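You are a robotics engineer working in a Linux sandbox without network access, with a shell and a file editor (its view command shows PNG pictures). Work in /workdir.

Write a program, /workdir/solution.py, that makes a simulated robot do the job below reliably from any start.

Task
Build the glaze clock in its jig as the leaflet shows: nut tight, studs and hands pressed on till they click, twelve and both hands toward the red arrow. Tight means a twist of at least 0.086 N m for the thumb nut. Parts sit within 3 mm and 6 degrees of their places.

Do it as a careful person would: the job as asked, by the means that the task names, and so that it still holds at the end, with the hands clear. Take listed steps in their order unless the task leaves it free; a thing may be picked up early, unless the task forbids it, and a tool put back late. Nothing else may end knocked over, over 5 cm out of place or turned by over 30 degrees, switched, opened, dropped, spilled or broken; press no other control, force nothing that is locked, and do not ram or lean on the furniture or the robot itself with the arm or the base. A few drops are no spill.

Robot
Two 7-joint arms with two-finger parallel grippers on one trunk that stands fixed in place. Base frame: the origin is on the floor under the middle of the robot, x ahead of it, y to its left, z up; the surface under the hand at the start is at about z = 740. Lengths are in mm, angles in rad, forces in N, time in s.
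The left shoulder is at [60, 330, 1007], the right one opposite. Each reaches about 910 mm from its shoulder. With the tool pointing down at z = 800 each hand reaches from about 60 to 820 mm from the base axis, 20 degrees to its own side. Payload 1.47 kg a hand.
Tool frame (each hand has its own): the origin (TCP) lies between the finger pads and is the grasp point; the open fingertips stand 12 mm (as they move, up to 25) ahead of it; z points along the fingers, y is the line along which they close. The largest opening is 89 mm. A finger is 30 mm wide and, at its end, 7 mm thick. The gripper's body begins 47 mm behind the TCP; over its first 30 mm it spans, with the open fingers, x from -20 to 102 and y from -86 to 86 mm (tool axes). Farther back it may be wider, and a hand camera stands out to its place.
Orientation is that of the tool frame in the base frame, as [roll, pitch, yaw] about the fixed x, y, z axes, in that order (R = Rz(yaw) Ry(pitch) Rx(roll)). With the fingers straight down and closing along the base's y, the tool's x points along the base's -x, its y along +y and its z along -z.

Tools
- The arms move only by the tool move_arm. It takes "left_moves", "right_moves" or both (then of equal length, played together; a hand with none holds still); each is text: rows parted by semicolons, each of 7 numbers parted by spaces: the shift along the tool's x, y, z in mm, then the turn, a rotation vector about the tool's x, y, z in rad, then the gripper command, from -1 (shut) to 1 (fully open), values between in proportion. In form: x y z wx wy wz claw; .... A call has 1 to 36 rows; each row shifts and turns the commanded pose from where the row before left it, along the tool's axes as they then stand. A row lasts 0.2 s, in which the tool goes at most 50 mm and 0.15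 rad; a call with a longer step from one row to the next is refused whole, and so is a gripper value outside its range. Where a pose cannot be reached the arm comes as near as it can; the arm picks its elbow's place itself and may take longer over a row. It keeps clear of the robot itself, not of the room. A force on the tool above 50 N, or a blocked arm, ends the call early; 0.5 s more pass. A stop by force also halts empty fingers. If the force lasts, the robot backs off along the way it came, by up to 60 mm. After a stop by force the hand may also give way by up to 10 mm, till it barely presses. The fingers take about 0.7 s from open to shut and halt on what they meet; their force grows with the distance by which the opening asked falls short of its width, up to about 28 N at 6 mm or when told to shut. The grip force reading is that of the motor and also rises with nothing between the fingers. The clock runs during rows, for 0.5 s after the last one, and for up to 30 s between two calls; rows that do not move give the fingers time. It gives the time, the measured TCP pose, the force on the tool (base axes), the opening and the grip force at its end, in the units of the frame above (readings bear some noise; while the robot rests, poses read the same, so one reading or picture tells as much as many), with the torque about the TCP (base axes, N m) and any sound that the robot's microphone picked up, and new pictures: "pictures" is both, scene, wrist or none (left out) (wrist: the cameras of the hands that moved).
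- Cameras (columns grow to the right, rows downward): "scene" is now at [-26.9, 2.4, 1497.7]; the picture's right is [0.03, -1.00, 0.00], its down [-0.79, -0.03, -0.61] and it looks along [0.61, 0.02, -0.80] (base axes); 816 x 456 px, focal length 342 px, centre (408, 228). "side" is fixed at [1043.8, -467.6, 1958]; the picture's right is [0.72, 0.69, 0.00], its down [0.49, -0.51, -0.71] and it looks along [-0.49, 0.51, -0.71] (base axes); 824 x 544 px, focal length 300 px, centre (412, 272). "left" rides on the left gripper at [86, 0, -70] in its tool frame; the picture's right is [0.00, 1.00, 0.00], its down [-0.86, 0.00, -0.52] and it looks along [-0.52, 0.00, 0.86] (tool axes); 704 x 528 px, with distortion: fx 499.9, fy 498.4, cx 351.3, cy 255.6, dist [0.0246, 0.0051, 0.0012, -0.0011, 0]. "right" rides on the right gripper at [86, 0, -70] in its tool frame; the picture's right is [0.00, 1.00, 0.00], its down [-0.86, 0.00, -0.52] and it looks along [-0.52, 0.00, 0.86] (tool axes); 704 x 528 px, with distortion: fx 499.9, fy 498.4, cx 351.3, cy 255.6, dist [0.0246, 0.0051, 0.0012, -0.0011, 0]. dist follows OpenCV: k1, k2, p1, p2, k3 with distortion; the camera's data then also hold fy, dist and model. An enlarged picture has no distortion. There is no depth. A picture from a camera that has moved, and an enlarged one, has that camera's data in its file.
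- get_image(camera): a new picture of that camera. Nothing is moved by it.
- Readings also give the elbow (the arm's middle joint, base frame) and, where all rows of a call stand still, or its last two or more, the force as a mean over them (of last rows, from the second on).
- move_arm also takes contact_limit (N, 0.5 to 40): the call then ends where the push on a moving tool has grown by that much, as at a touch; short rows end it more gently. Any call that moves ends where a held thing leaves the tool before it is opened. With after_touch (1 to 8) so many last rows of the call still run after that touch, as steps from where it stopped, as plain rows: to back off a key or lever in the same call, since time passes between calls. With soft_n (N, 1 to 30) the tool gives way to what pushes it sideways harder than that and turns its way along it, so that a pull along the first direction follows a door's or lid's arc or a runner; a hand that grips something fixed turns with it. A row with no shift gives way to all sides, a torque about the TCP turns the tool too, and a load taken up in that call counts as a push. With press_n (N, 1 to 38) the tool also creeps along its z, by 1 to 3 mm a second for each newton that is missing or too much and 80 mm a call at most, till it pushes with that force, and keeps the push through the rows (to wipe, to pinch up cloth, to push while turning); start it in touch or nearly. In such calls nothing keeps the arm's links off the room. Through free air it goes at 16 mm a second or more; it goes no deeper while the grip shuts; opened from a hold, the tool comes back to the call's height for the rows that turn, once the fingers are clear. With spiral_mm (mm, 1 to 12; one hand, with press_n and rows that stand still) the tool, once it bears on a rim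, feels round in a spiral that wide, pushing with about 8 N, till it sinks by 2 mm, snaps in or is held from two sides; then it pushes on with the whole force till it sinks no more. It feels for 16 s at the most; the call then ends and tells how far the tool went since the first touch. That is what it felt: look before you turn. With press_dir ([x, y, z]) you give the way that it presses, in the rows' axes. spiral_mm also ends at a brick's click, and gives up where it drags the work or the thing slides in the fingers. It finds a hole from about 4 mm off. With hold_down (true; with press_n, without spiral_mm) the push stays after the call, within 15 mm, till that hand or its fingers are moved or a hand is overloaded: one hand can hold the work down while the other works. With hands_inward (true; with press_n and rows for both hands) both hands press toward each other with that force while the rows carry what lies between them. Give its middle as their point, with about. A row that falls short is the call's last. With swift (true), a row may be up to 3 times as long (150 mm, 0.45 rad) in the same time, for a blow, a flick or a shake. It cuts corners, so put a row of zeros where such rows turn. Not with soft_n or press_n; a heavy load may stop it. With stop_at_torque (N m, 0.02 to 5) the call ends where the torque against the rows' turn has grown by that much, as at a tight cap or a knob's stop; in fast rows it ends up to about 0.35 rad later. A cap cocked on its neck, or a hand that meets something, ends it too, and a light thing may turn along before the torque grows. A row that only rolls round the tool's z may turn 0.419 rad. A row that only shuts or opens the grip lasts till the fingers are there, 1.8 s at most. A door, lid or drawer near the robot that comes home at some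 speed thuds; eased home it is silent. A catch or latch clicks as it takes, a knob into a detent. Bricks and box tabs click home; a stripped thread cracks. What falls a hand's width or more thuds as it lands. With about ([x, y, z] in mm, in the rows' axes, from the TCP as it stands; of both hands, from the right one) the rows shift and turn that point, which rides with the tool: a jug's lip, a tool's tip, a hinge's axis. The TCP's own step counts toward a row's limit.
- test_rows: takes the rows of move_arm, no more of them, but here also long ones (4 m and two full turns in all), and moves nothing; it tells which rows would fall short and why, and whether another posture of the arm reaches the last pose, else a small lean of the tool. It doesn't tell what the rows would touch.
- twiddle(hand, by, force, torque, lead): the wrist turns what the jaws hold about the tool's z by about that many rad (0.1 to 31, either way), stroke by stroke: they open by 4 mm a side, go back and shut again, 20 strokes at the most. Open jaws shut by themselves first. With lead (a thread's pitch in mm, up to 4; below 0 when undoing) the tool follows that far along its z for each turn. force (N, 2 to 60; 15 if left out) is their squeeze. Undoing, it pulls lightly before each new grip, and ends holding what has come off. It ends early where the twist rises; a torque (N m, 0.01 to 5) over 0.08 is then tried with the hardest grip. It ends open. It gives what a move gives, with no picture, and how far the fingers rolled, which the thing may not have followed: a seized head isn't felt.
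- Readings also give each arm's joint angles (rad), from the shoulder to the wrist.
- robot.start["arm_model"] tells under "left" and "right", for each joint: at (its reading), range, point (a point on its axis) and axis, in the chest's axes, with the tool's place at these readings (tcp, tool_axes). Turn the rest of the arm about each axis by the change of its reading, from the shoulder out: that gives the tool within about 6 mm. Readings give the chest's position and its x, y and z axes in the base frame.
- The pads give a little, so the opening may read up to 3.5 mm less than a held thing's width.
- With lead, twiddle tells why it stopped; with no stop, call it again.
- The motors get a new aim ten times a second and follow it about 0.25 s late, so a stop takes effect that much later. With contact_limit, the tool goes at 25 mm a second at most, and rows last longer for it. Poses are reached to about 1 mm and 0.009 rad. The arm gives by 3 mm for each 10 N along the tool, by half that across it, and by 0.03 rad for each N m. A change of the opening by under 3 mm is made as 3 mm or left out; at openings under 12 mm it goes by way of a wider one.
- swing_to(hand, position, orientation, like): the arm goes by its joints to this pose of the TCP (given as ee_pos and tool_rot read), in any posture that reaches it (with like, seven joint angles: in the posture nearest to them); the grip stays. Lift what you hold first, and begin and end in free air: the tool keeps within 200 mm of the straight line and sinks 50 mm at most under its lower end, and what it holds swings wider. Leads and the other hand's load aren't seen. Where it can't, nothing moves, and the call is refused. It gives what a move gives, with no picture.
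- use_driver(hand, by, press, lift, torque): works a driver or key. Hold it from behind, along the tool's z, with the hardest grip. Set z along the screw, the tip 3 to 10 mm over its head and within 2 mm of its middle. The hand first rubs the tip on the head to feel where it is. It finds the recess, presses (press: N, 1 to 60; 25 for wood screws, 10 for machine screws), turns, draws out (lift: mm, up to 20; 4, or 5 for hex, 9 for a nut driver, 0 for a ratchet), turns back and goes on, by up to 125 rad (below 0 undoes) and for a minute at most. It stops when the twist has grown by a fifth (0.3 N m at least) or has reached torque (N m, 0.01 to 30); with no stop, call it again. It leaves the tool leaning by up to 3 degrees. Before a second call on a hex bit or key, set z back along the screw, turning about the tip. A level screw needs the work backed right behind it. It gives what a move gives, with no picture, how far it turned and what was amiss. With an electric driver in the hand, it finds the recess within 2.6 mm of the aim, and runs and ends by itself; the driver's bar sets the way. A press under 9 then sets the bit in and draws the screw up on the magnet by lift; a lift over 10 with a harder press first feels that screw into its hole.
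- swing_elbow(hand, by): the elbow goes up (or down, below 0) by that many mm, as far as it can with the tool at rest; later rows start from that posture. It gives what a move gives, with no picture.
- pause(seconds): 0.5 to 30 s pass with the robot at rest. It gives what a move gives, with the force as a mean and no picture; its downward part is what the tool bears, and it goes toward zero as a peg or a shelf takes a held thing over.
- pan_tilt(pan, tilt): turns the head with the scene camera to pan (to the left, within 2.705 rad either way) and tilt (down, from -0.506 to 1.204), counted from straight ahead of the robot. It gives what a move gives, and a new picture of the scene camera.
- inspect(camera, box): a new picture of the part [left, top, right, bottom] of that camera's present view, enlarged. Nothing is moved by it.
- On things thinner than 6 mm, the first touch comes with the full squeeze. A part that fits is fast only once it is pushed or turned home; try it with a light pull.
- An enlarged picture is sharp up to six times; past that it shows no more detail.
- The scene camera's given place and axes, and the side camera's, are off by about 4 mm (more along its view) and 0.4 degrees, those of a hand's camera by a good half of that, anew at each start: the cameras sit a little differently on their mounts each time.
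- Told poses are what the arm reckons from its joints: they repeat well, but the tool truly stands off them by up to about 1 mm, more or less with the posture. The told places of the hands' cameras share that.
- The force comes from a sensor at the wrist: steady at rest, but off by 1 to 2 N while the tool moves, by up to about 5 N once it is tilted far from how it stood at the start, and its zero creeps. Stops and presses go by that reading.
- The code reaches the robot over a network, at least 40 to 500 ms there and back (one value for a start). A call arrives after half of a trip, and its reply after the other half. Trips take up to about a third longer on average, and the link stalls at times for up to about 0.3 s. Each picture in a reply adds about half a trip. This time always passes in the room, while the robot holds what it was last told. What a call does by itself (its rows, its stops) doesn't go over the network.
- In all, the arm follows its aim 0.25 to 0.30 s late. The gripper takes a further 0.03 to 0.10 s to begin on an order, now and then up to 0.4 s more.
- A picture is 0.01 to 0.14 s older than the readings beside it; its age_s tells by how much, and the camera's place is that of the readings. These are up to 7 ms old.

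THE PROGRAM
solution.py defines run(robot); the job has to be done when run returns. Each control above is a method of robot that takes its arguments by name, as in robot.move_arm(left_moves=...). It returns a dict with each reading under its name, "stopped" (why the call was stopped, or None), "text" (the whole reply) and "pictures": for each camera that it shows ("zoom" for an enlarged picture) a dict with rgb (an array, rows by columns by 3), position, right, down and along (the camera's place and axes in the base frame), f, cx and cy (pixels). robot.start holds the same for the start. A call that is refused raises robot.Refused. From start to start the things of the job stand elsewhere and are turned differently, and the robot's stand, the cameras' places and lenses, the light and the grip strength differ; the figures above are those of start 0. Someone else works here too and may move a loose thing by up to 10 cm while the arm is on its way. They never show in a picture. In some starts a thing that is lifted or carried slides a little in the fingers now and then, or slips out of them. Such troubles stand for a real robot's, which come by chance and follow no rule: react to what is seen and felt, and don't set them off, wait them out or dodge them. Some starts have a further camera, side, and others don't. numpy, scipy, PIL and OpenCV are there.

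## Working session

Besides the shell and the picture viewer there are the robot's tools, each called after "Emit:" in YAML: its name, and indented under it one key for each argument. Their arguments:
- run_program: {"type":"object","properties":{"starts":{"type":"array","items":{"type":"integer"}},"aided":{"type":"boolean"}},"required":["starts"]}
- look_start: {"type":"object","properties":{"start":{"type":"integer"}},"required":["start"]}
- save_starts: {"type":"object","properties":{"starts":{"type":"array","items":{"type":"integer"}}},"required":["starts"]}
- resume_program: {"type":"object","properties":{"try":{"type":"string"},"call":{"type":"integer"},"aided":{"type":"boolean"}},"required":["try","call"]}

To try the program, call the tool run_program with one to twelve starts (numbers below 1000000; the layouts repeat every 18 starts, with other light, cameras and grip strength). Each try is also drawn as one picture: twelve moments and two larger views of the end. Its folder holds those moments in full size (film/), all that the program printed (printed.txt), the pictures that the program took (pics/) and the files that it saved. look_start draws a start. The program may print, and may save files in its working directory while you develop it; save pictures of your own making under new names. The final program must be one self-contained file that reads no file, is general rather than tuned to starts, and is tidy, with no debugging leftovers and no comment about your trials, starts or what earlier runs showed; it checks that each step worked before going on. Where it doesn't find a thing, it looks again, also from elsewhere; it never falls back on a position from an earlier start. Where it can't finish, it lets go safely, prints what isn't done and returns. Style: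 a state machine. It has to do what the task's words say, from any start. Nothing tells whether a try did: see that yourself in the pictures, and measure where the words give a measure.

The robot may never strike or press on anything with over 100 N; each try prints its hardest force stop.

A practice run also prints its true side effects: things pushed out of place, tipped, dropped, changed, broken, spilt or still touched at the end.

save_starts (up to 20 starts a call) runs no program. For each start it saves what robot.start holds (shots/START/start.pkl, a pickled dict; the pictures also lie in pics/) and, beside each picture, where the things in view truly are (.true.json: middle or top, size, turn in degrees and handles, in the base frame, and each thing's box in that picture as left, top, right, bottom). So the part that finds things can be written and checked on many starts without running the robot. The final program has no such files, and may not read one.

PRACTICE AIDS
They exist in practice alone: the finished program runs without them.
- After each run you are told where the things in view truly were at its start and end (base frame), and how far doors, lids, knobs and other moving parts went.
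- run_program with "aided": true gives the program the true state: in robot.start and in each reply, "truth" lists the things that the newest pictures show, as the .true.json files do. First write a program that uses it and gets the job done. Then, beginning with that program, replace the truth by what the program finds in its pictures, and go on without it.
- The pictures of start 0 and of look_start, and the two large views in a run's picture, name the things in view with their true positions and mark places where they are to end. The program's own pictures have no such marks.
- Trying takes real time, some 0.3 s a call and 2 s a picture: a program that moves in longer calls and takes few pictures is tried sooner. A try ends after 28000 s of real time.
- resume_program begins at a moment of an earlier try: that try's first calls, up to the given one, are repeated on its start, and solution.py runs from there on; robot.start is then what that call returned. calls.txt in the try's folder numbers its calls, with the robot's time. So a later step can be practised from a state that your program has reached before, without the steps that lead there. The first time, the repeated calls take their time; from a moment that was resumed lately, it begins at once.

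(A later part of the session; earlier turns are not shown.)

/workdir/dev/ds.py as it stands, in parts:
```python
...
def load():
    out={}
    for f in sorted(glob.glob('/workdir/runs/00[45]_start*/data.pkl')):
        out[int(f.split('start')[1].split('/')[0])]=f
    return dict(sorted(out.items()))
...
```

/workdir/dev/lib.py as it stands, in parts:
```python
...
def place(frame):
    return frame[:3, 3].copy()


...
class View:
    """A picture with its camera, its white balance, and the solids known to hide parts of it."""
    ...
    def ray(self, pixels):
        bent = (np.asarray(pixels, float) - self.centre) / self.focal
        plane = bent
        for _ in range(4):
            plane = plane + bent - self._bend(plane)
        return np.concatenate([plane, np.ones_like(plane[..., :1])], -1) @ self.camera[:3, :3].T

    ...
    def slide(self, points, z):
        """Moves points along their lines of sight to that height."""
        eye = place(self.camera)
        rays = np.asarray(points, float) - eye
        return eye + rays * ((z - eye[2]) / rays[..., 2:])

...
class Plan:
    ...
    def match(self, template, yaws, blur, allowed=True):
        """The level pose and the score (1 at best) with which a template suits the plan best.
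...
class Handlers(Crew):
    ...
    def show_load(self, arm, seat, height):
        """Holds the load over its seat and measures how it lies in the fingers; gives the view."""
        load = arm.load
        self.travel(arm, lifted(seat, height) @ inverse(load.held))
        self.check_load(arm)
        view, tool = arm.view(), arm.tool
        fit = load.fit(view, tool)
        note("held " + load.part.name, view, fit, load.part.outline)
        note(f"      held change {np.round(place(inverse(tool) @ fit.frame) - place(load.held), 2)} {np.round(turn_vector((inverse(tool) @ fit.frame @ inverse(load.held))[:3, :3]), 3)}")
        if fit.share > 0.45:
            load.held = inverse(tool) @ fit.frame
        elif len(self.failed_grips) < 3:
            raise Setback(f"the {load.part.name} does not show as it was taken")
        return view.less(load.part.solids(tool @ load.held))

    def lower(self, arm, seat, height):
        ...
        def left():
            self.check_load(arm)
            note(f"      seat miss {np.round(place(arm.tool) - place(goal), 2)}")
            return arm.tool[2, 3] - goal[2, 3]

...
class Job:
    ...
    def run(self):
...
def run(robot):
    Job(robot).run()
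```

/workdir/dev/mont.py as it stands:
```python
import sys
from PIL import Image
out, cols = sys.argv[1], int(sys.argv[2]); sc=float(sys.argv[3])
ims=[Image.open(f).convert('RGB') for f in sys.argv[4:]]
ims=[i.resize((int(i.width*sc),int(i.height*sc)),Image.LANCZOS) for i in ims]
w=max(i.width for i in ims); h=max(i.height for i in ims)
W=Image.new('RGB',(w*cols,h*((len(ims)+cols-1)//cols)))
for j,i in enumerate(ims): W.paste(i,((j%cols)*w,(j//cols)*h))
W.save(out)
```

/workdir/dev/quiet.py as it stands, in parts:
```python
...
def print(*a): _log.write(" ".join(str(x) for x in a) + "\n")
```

View /tmp/m.png

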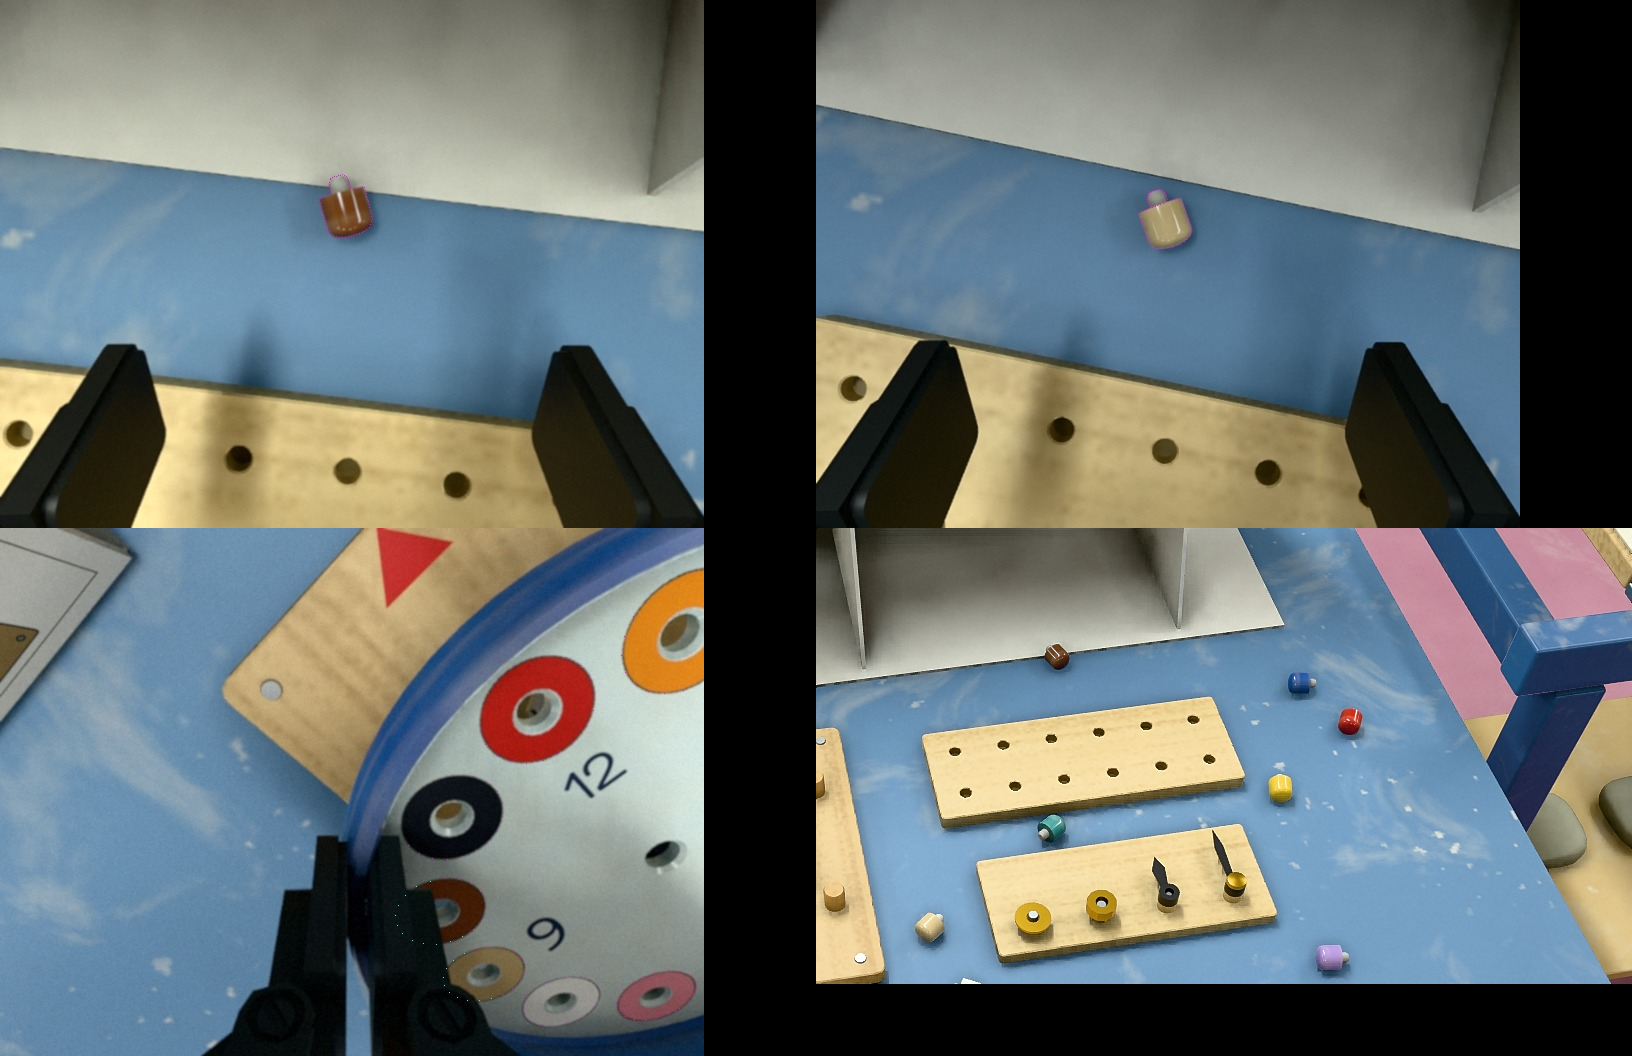

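```bash
cd /workdir && python - <<'EOF'
import cv2, json, glob, numpy as np
a=cv2.imread('start0/pics/000_side.png'); b=cv2.imread('runs/011_start39/film.png')
print(b.shape, glob.glob('runs/011_start39/film/*')[:20])
print(json.load(open(glob.glob('shots/3/pics/*scene*.true.json')[0]))[:3] if glob.glob('shots/3/pics/*scene*.true.json') else glob.glob('shots/3/*'))
cv2.imwrite('/tmp/a.png', cv2.resize(a[150:400,250:600],None,fx=2.6,fy=2.6,interpolation=cv2.INTER_CUBIC))
EOF
python dev/mont.py /tmp/m.png 2 1 /tmp/a.png $(ls runs/011_start39/pics/*zoom*.png | sed -n 5p) $(ls runs/011_start39/film/* | tail -2)
```

```text
(1000, 1280, 3) ['runs/011_start39/film/07_415s.png', 'runs/011_start39/film/03_81s.png', 'runs/011_start39/film/08_512s.png', 'runs/011_start39/film/05_136s.png', 'runs/011_start39/film/00_0s.png', 'runs/011_start39/film/01_20s.png', 'runs/011_start39/film/02_56s.png', 'runs/011_start39/film/11_982s.png', 'runs/011_start39/film/04_106s.png', 'runs/011_start39/film/09_637s.png', 'runs/011_start39/film/10_876s.png', 'runs/011_start39/film/06_335s.png']Traceback (most recent call last):
  File "<stdin>", line 4, in <module>
KeyError: slice(None, 3, None)
Traceback (most recent call last):
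  File "/workdir/dev/mont.py", line 4, in <module>
    ims=[Image.open(f).convert('RGB') for f in sys.argv[4:]]
         ~~~~~~~~~~^^^
FileNotFoundError: [Errno 2] No such file or directory: '/tmp/a.png'
```

View /tmp/m.png

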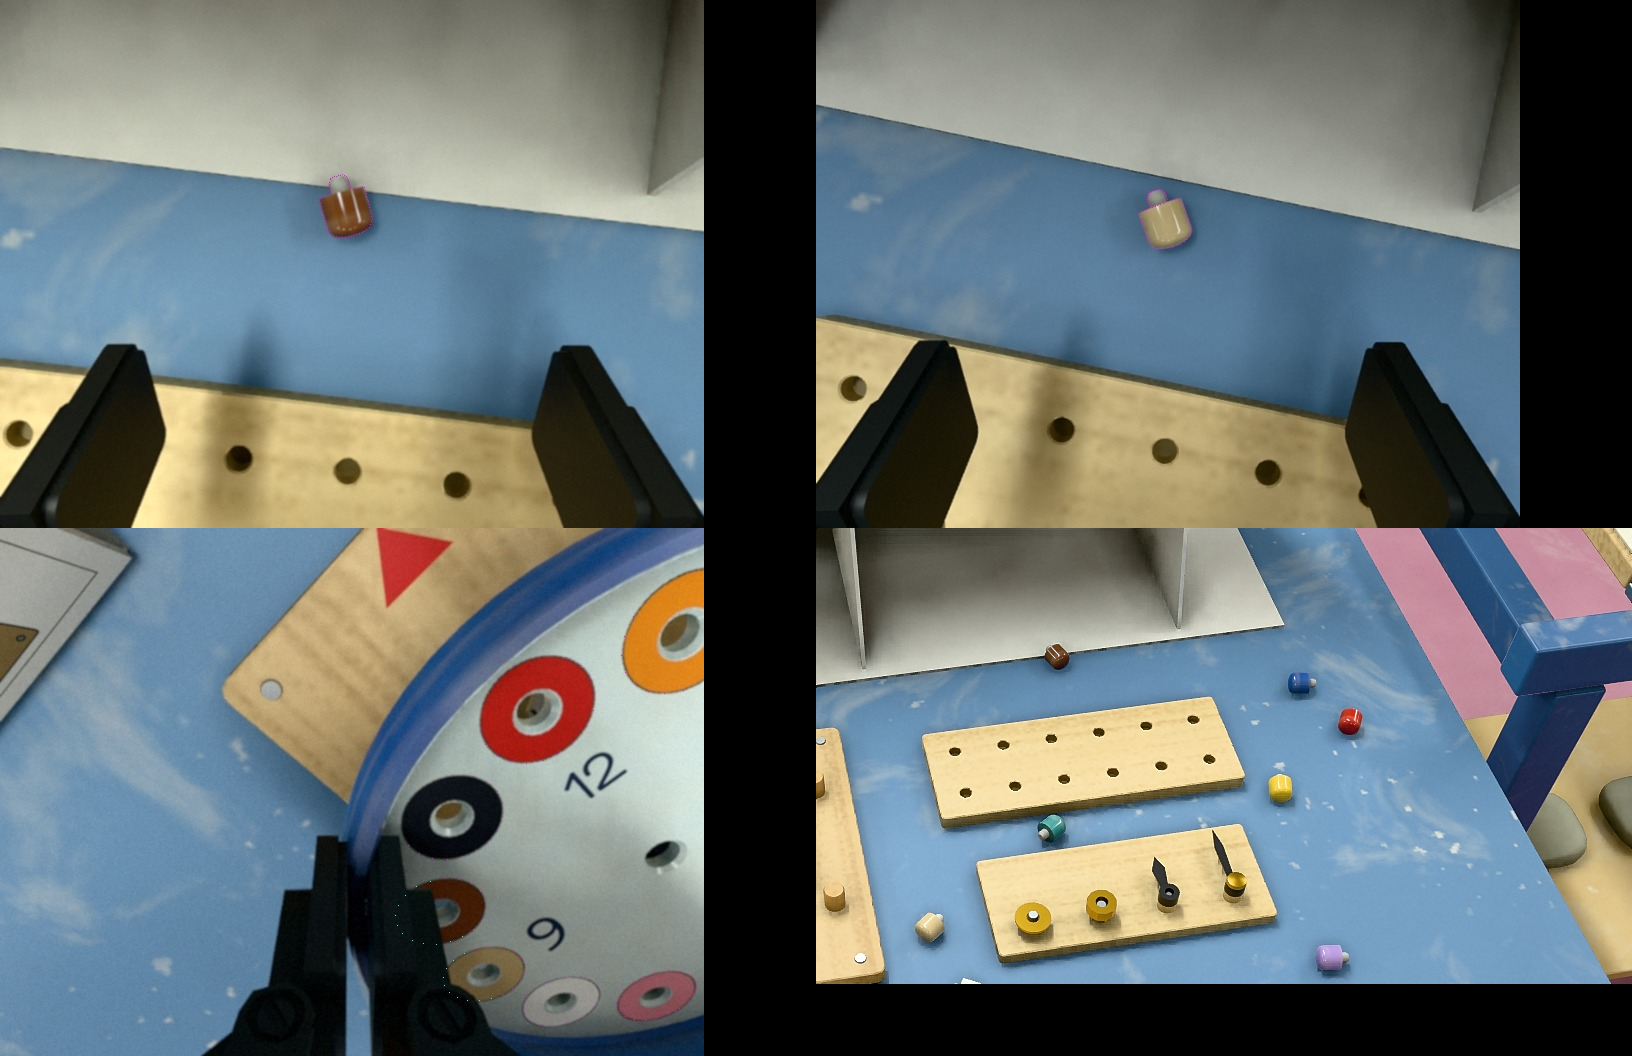

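```bash
cd /workdir && python - <<'EOF'
import cv2, json, glob, numpy as np
a=cv2.imread('start0/pics/000_side.png')
print(str(json.load(open(glob.glob('shots/3/pics/*scene*.true.json')[0])))[:600])
cv2.imwrite('/tmp/a.png', cv2.resize(a[150:400,280:600],None,fx=2.2,fy=2.2,interpolation=cv2.INTER_CUBIC))
b=cv2.imread(glob.glob('shots/3/pics/*scene.png')[0])
cv2.imwrite('/tmp/b.png', cv2.resize(b[60:310,270:620],None,fx=2.1,fy=2.1,interpolation=cv2.INTER_CUBIC))
EOF
python dev/mont.py /tmp/m.png 2 1 /tmp/a.png /tmp/b.png runs/011_start39/film/10_876s.png runs/011_start45/film/11*.png
```

```text
{'time_s': 0.0, 'things': [{'name': 'clock movement', 'centre': [395.0, 215.0, 765.0], 'size': [56.0, 74.0, 50.0], 'yaw': 12.0, 'tilt': 0, 'foot_top_z': [740.0, 790.0], 'box': [297, 246, 329, 273]}, {'name': 'clock face', 'centre': [582.0, 185.0, 750.0], 'size': [172.0, 172.0, 20.0], 'yaw': -99.0, 'tilt': 0, 'foot_top_z': [740.0, 760.0], 'box': [298, 175, 362, 227]}, {'name': 'brass washer', 'centre': [475.0, -176.0, 759.0], 'size': [24.0, 24.0, 2.0], 'yaw': -90.0, 'tilt': 0, 'foot_top_z': [758.0, 760.0], 'box': [462, 222, 471, 230]}, {'name': 'thumb nut', 'centre': [475.0, -222.0, 762.0], 'si
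```

View /tmp/m.png

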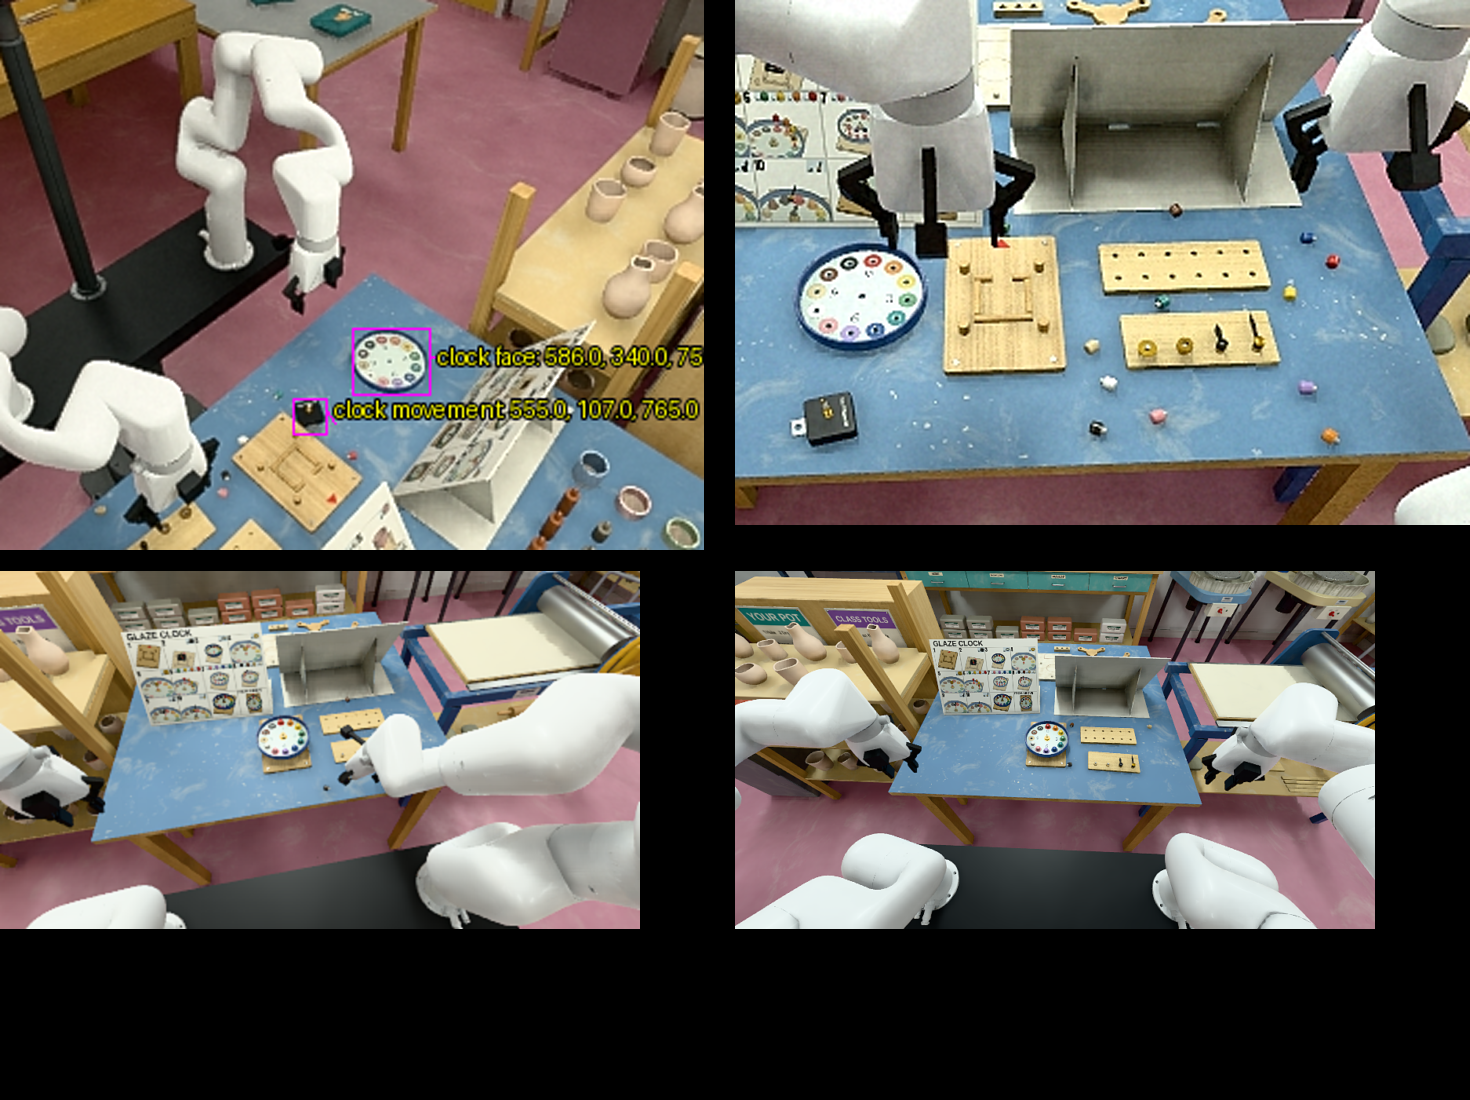

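```bash
cd /workdir && cat > /tmp/t8.py <<'EOF'
import sys; sys.path.insert(0,'/workdir/dev')
from nv import *
st=pickle.load(open('shots/3/start.pkl','rb'))
v=View(st['pictures']['scene'])
P=lambda x,y: np.array([270+(x-735)/2.1, 60+y/2.1])
def at(px,z):
    return v.slide(place(v.camera)+v.ray(px), z)
a,b=at(P(1016,213),741),at(P(1301,205),741); print('base',a.round(),b.round(),np.linalg.norm(a-b))
print('far edge', at(P(1160,127),741).round())
print('gusset feet', at(P(1074,203),741).round(), at(P(1244,199),741).round())
for z in range(880,1001,20):
    c,d=at(P(1010,25),z),at(P(1362,20),z); print(z,c.round(),d.round(),np.linalg.norm(c-d).round(), 'gusset tops', at(P(1076,58),z-45).round(), at(P(1271,55),z-45).round())
# near edge relative to the jig over all layouts
import json
for n in range(18):
    t=json.load(open(glob.glob(f'shots/{n}/pics/*scene*.true.json')[0]))['things']
    w=[x for x in t if x['name']=='brass washer']
    print(n, w[0]['centre'][:2] if w else None, end='; ')
EOF
python /tmp/t8.py; for d in runs/009* runs/01*; do echo -n "$d "; grep -h "n003_board" $d/log.txt | cut -c1-70; done
```

```text
base [736. -24. 741.] [ 734. -439.  741.] 414.3369833322763
far edge [ 918. -260.  741.]
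gusset feet [ 753. -109.  741.] [ 750. -358.  741.]
880 [984. -26. 880.] [ 974. -549.  880.] 523.0 gusset tops [ 966. -125.  835.] [ 961. -422.  835.]
900 [951. -25. 900.] [ 942. -531.  900.] 506.0 gusset tops [ 936. -121.  855.] [ 931. -409.  855.]
920 [918. -24. 920.] [ 909. -514.  920.] 489.0 gusset tops [ 906. -117.  875.] [ 900. -397.  875.]
940 [885. -24. 940.] [ 876. -496.  940.] 472.0 gusset tops [ 875. -114.  895.] [ 870. -384.  895.]
960 [852. -23. 960.] [ 844. -478.  960.] 455.0 gusset tops [ 845. -110.  915.] [ 840. -371.  915.]
980 [819. -22. 980.] [ 811. -460.  980.] 438.0 gusset tops [ 815. -106.  935.] [ 810. -358.  935.]
1000 [ 786.  -21. 1000.] [ 778. -443. 1000.] 421.0 gusset tops [ 785. -103.  955.] [ 780. -346.  955.]
0 [530.0, -213.0]; 1 [575.0, -73.0]; 2 [353.0, -102.0]; 3 [475.0, -176.0]; 4 [561.0, -94.0]; 5 [525.0, -226.0]; 6 [389.0, -135.0]; 7 [398.0, -156.0]; 8 [541.0, -61.0]; 9 [469.0, -135.0]; 10 [420.0, -118.0]; 11 [425.0, -126.0]; 12 [526.0, -156.0]; 13 [475.0, -76.0]; 14 [525.0, 24.0]; 15 [512.0, -114.0]; 16 [472.0, -178.0]; 17 [425.0, -76.0]; runs/009_start36 n003_board share 0.94/80 at [614.6   1.6 752. ]
runs/009_start37 n003_board share 0.99/79 at [666.7  98.7 752. ]
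runs/009_start38 n003_board share 1.00/81 at [464.4  50.7 752. ]
runs/009_start44 n003_board share 0.71/78 at [665.2  98.9 752. ]
runs/010_start40 n003_board share 0.82/79 at [666.   99.5 752. ]
runs/010_start43 n003_board share 0.99/79 at [514.3  51.  752. ]
runs/010_start46 n003_board share 1.00/79 at [564.2  49.5 752. ]
runs/010_start47 n003_board share 0.99/80 at [515.3  48.3 752. ]
runs/010_start48 n003_board share 0.97/80 at [665.7  49.1 752. ]
runs/010_start55 n003_board share 0.98/86 at [665.3  99.7 752. ]
runs/010_start56 n003_board share 0.95/83 at [464.3  47.2 752. ]
runs/010_start62 n003_board share 1.00/78 at [665.7  99.4 752. ]
runs/011_start39 n003_board share 0.56/78 at [564.8  -1.4 752. ]
runs/011_start41 n003_board share 0.99/84 at [614.3 -49.2 752. ]
runs/011_start42 n003_board share 0.96/78 at [465.   49.7 752. ]
runs/011_start45 n003_board share 0.99/76 at [565.3  48.9 752. ]
runs/011_start46 n003_board share 0.99/79 at [564.2  49.4 752. ]
runs/011_start48 n003_board share 0.99/81 at [665.6  49.3 752. ]
runs/011_start49 n003_board share 0.81/78 at [565.7  99.  752. ]
runs/011_start50 n003_board share 0.97/71 at [615.6 201.1 752. ]
```

```bash
cd /workdir && grep -n "" runs/011_start49/log.txt | sed -n '60,160p' | grep -v " saw " | grep "^[0-9]*:n0\|off \|==\|miss\|held ch\|jig" | cut -c1-130; grep -n "" runs/011_start49/log.txt | sed -n '130,140p' | cut -c1-150; for d in runs/009* runs/01*; do echo -n "${d:5} "; awk '/== SET_ON face/{p=1} /== CHECK_FACE/{p=0} p&&/held change|seat miss/{printf "%s", $0}' $d/log.txt | sed 's/  */ /g;s/seat miss//g;s/held change/H/g' | cut -c1-200; echo; done
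```

```text
60:n005_take_movement share 0.62/136 at [407.4  33.3 740.7]
66:== SET_ON movement
68:n006_held_movement share 0.79/106 at [565.8  99.3 795.8]
69:      held change [-0.34 -0.14  1.01] [-0.003  0.021 -0.012]
70:      jig change [-0.11  0.47  0.  ] share 0.98/46
73:      seat miss [ 0.22  0.36 -0.66]
76:== CHECK_MOVEMENT movement
79:n007_seated_movement share 0.80/259 at [566.2  98.9 751.2]
80:      off [ 0.62 -0.54 -0.79] 0.003
83:== NEXT_PART movement
84:== LOCATE white stud
88:n008_located_white_stud at [683.  104.2 745.9]
89:== TAKE_STUD white stud
93:n009_take_white_stud share 0.84/55 at [685.1 104.4 745.9]
103:== NEXT_PART white stud
104:== LOCATE face
106:n010_located_face at [510.  329.3 746.3]
107:== TAKE_LARGE_PART face
110:n011_take_face share 0.90/101 at [509.4 329.4 746.3]
116:== SET_ON face
118:n012_held_face share 0.88/95 at [567.2  98.4 813.1]
119:      held change [ 0.59 -0.41  7.47] [ 0.074  0.004 -0.006]
122:      seat miss [ 0.52 -0.47 32.36]
124:      seat miss [2.000e-02 1.530e+00 2.996e+01]
125:      seat miss [2.000e-02 1.530e+00 2.996e+01]
127:      seat miss [2.000e-02 7.300e-01 2.826e+01]
129:== RECOVER face
131:== SET_ON face
133:n013_held_face share 0.82/112 at [568.2 101.  801.2]
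134:      held change [ 0.16 -5.02 17.63] [0.204 0.018 0.004]
137:      seat miss [0.72 0.98 2.16]
140:== CHECK_FACE face
142:n014_seated_face share 0.88/240 at [566.7  99.1 774. ]
143:== NEXT_PART face
144:== LOCATE washer
149:n015_located_washer at [475.7 -76.1 758. ]
153:== TAKE_FITTING washer
156:n016_take_washer share 0.95/59 at [475.1 -75.9 758. ]
130:   100.8 l move1  p[625.3, 157.2, 869.8] w8.0 F[0.0, 0.2, -3.4] q3=-0.539 e58 
131:== SET_ON face
132:   102.0 l move2  p[625.3, 157.3, 846.7] w6.4 F[-1.2, -0.8, -3.5] q3=-0.522 e59 
133:n013_held_face share 0.82/112 at [568.2 101.  801.2]
134:      held change [ 0.16 -5.02 17.63] [0.204 0.018 0.004]
135:   103.5 l move2  p[628.5, 159.8, 840.0] w7.6 F[-1.0, -1.1, -3.8] q3=-0.442 e48 
136:   107.2 l move13 {'contact_limit': 3} p[629.5, 161.3, 805.0] w6.0 F[-0.4, 0.5, -1.9] q3=-0.417 e49 stopped in row 13 (left hand): the force on th
137:      seat miss [0.72 0.98 2.16]
138:   108.3 l move1  p[628.9, 160.7, 805.0] w20.0 F[0.1, 0.4, -0.1] q3=-0.417 e49 
139:   110.0 l move1  p[629.4, 160.5, 848.9] w20.0 F[0.0, 0.2, -0.3] q3=-0.424 e45 
140:== CHECK_FACE face
009_start36 
009_start37 
009_start38 
009_start44 
010_start40 
010_start43 
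010_start46 
010_start47 
010_start48 
010_start55 
010_start56 
010_start62 
011_start39  H [-0.4 -0.29 3.23] [-0.042 -0.002 -0.004]  [1.06 0.41 0.94]

011_start41  H [-1.04 -0.01 8.66] [-0.078 -0.011 0.004]  [-0.34 0.21 -0.01]

011_start42  H [ 0.3 1.06 13.87] [-0.142 0.028 -0.046]  [ 0.12 -0.92 0.56]

011_start45  H [0.33 0.35 9.37] [ 0.091 0.024 -0.018]  [-0.16 0.28 -1.11]

011_start46  H [-1.09 0.58 3.51] [ 0.041 -0.007 0.007]  [-0.35 0.19 -0.28]

011_start48  H [ 0.77 2.83 19.6 ] [-0.211 0.02 0.004]  [-0.89 0.13 0.65]

011_start49  H [ 0.59 -0.41 7.47] [ 0.074 0.004 -0.006]  [ 0.52 -0.47 32.36]  [2.000e-02 1.530e+00 2.996e+01]  [2.000e-02 1.530e+00 2.996e+01]  [2.000e-02 7.300e-01 2.826e+01] H [ 0.16 -5.02 17.63] [0.204 0.018 0

011_start50  H [-0.53 -0.24 8.95] [0.082 0.006 0.006]  [-0.34 -0.29 30.42]  [ 0.36 0.41 28.02]  [ 0.36 0.41 28.02]  [ 0.46 0.71 26.22] H [-1.29 -0.42 6.29] [-0.095 -0.007 -0.04 ]  [ 1.19 -0.84 0.21]
```

```bash
cd /workdir && for s in 41 42 46; do grep -B12 "no longer where" runs/011_start$s/log.txt | grep "^n0\|moved by\|grip for" | cut -c1-130; done; python - <<'EOF'
import re,subprocess
fs=[]
for s in (41,42,46):
    L=open(f'/workdir/runs/011_start{s}/log.txt').read().split('\n')
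    for i,l in enumerate(L):
        if 'no longer where' in l:
            n=[x.split()[0] for x in L[:i] if re.match(r'n\d\d\d_',x)][-2:]
            fs+=[f'/workdir/runs/011_start{s}/{x}.jpg' for x in n]
subprocess.run(['python','/workdir/dev/mont.py','/tmp/m.png','4','0.5']+fs)
EOF
```

```text
n047_located_green_stud at [ 451.  -136.5  748. ]
      grip for green stud cost -6.0 -> -6.0 room 7.3 left slide 3.6 width 6.8 gap 5 lean 0.00 roll 1.72
n048_take_green_stud share 0.08/73 at [ 451.6 -135.9  748. ]
      moved by [0.62 0.59 0.  ]
n068_located_white_stud at [325.6  70.3 745.9]
      grip for white stud cost 0.9 -> 0.9 room 5.4 right slide 0.0 width 15.9 gap 9 lean 0.00 roll 1.07
n069_take_white_stud share 0.32/78 at [324.2  72.  745.9]
      moved by [-1.38  1.74  0.  ]
n070_located_white_stud at [325.3  70.2 745.7]
      grip for white stud cost 0.9 -> 0.9 room 5.7 right slide 0.0 width 15.9 gap 9 lean 0.00 roll 1.10
n071_take_white_stud share 0.34/77 at [324.5  71.6 745.7]
      moved by [-0.75  1.35  0.  ]
n091_located_black_stud at [400.5 -86.5 748. ]
      grip for black stud cost 0.4 -> 0.4 room 6.9 right slide 0.0 width 15.9 gap 9 lean 0.00 roll 0.46
n092_take_black_stud share 0.12/65 at [399.7 -85.6 748. ]
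      moved by [-0.74  0.9   0.  ]
n004_located_movement at [404.9  47.2 740.8]
      grip for movement cost 1.2 -> 1.2 room 24.6 left slide 0.0 width 8.0 gap 16 lean 0.00 roll 1.26
n005_take_movement share 0.05/120 at [404.1  47.  740.8]
      moved by [-0.77 -0.25  0.  ]
```

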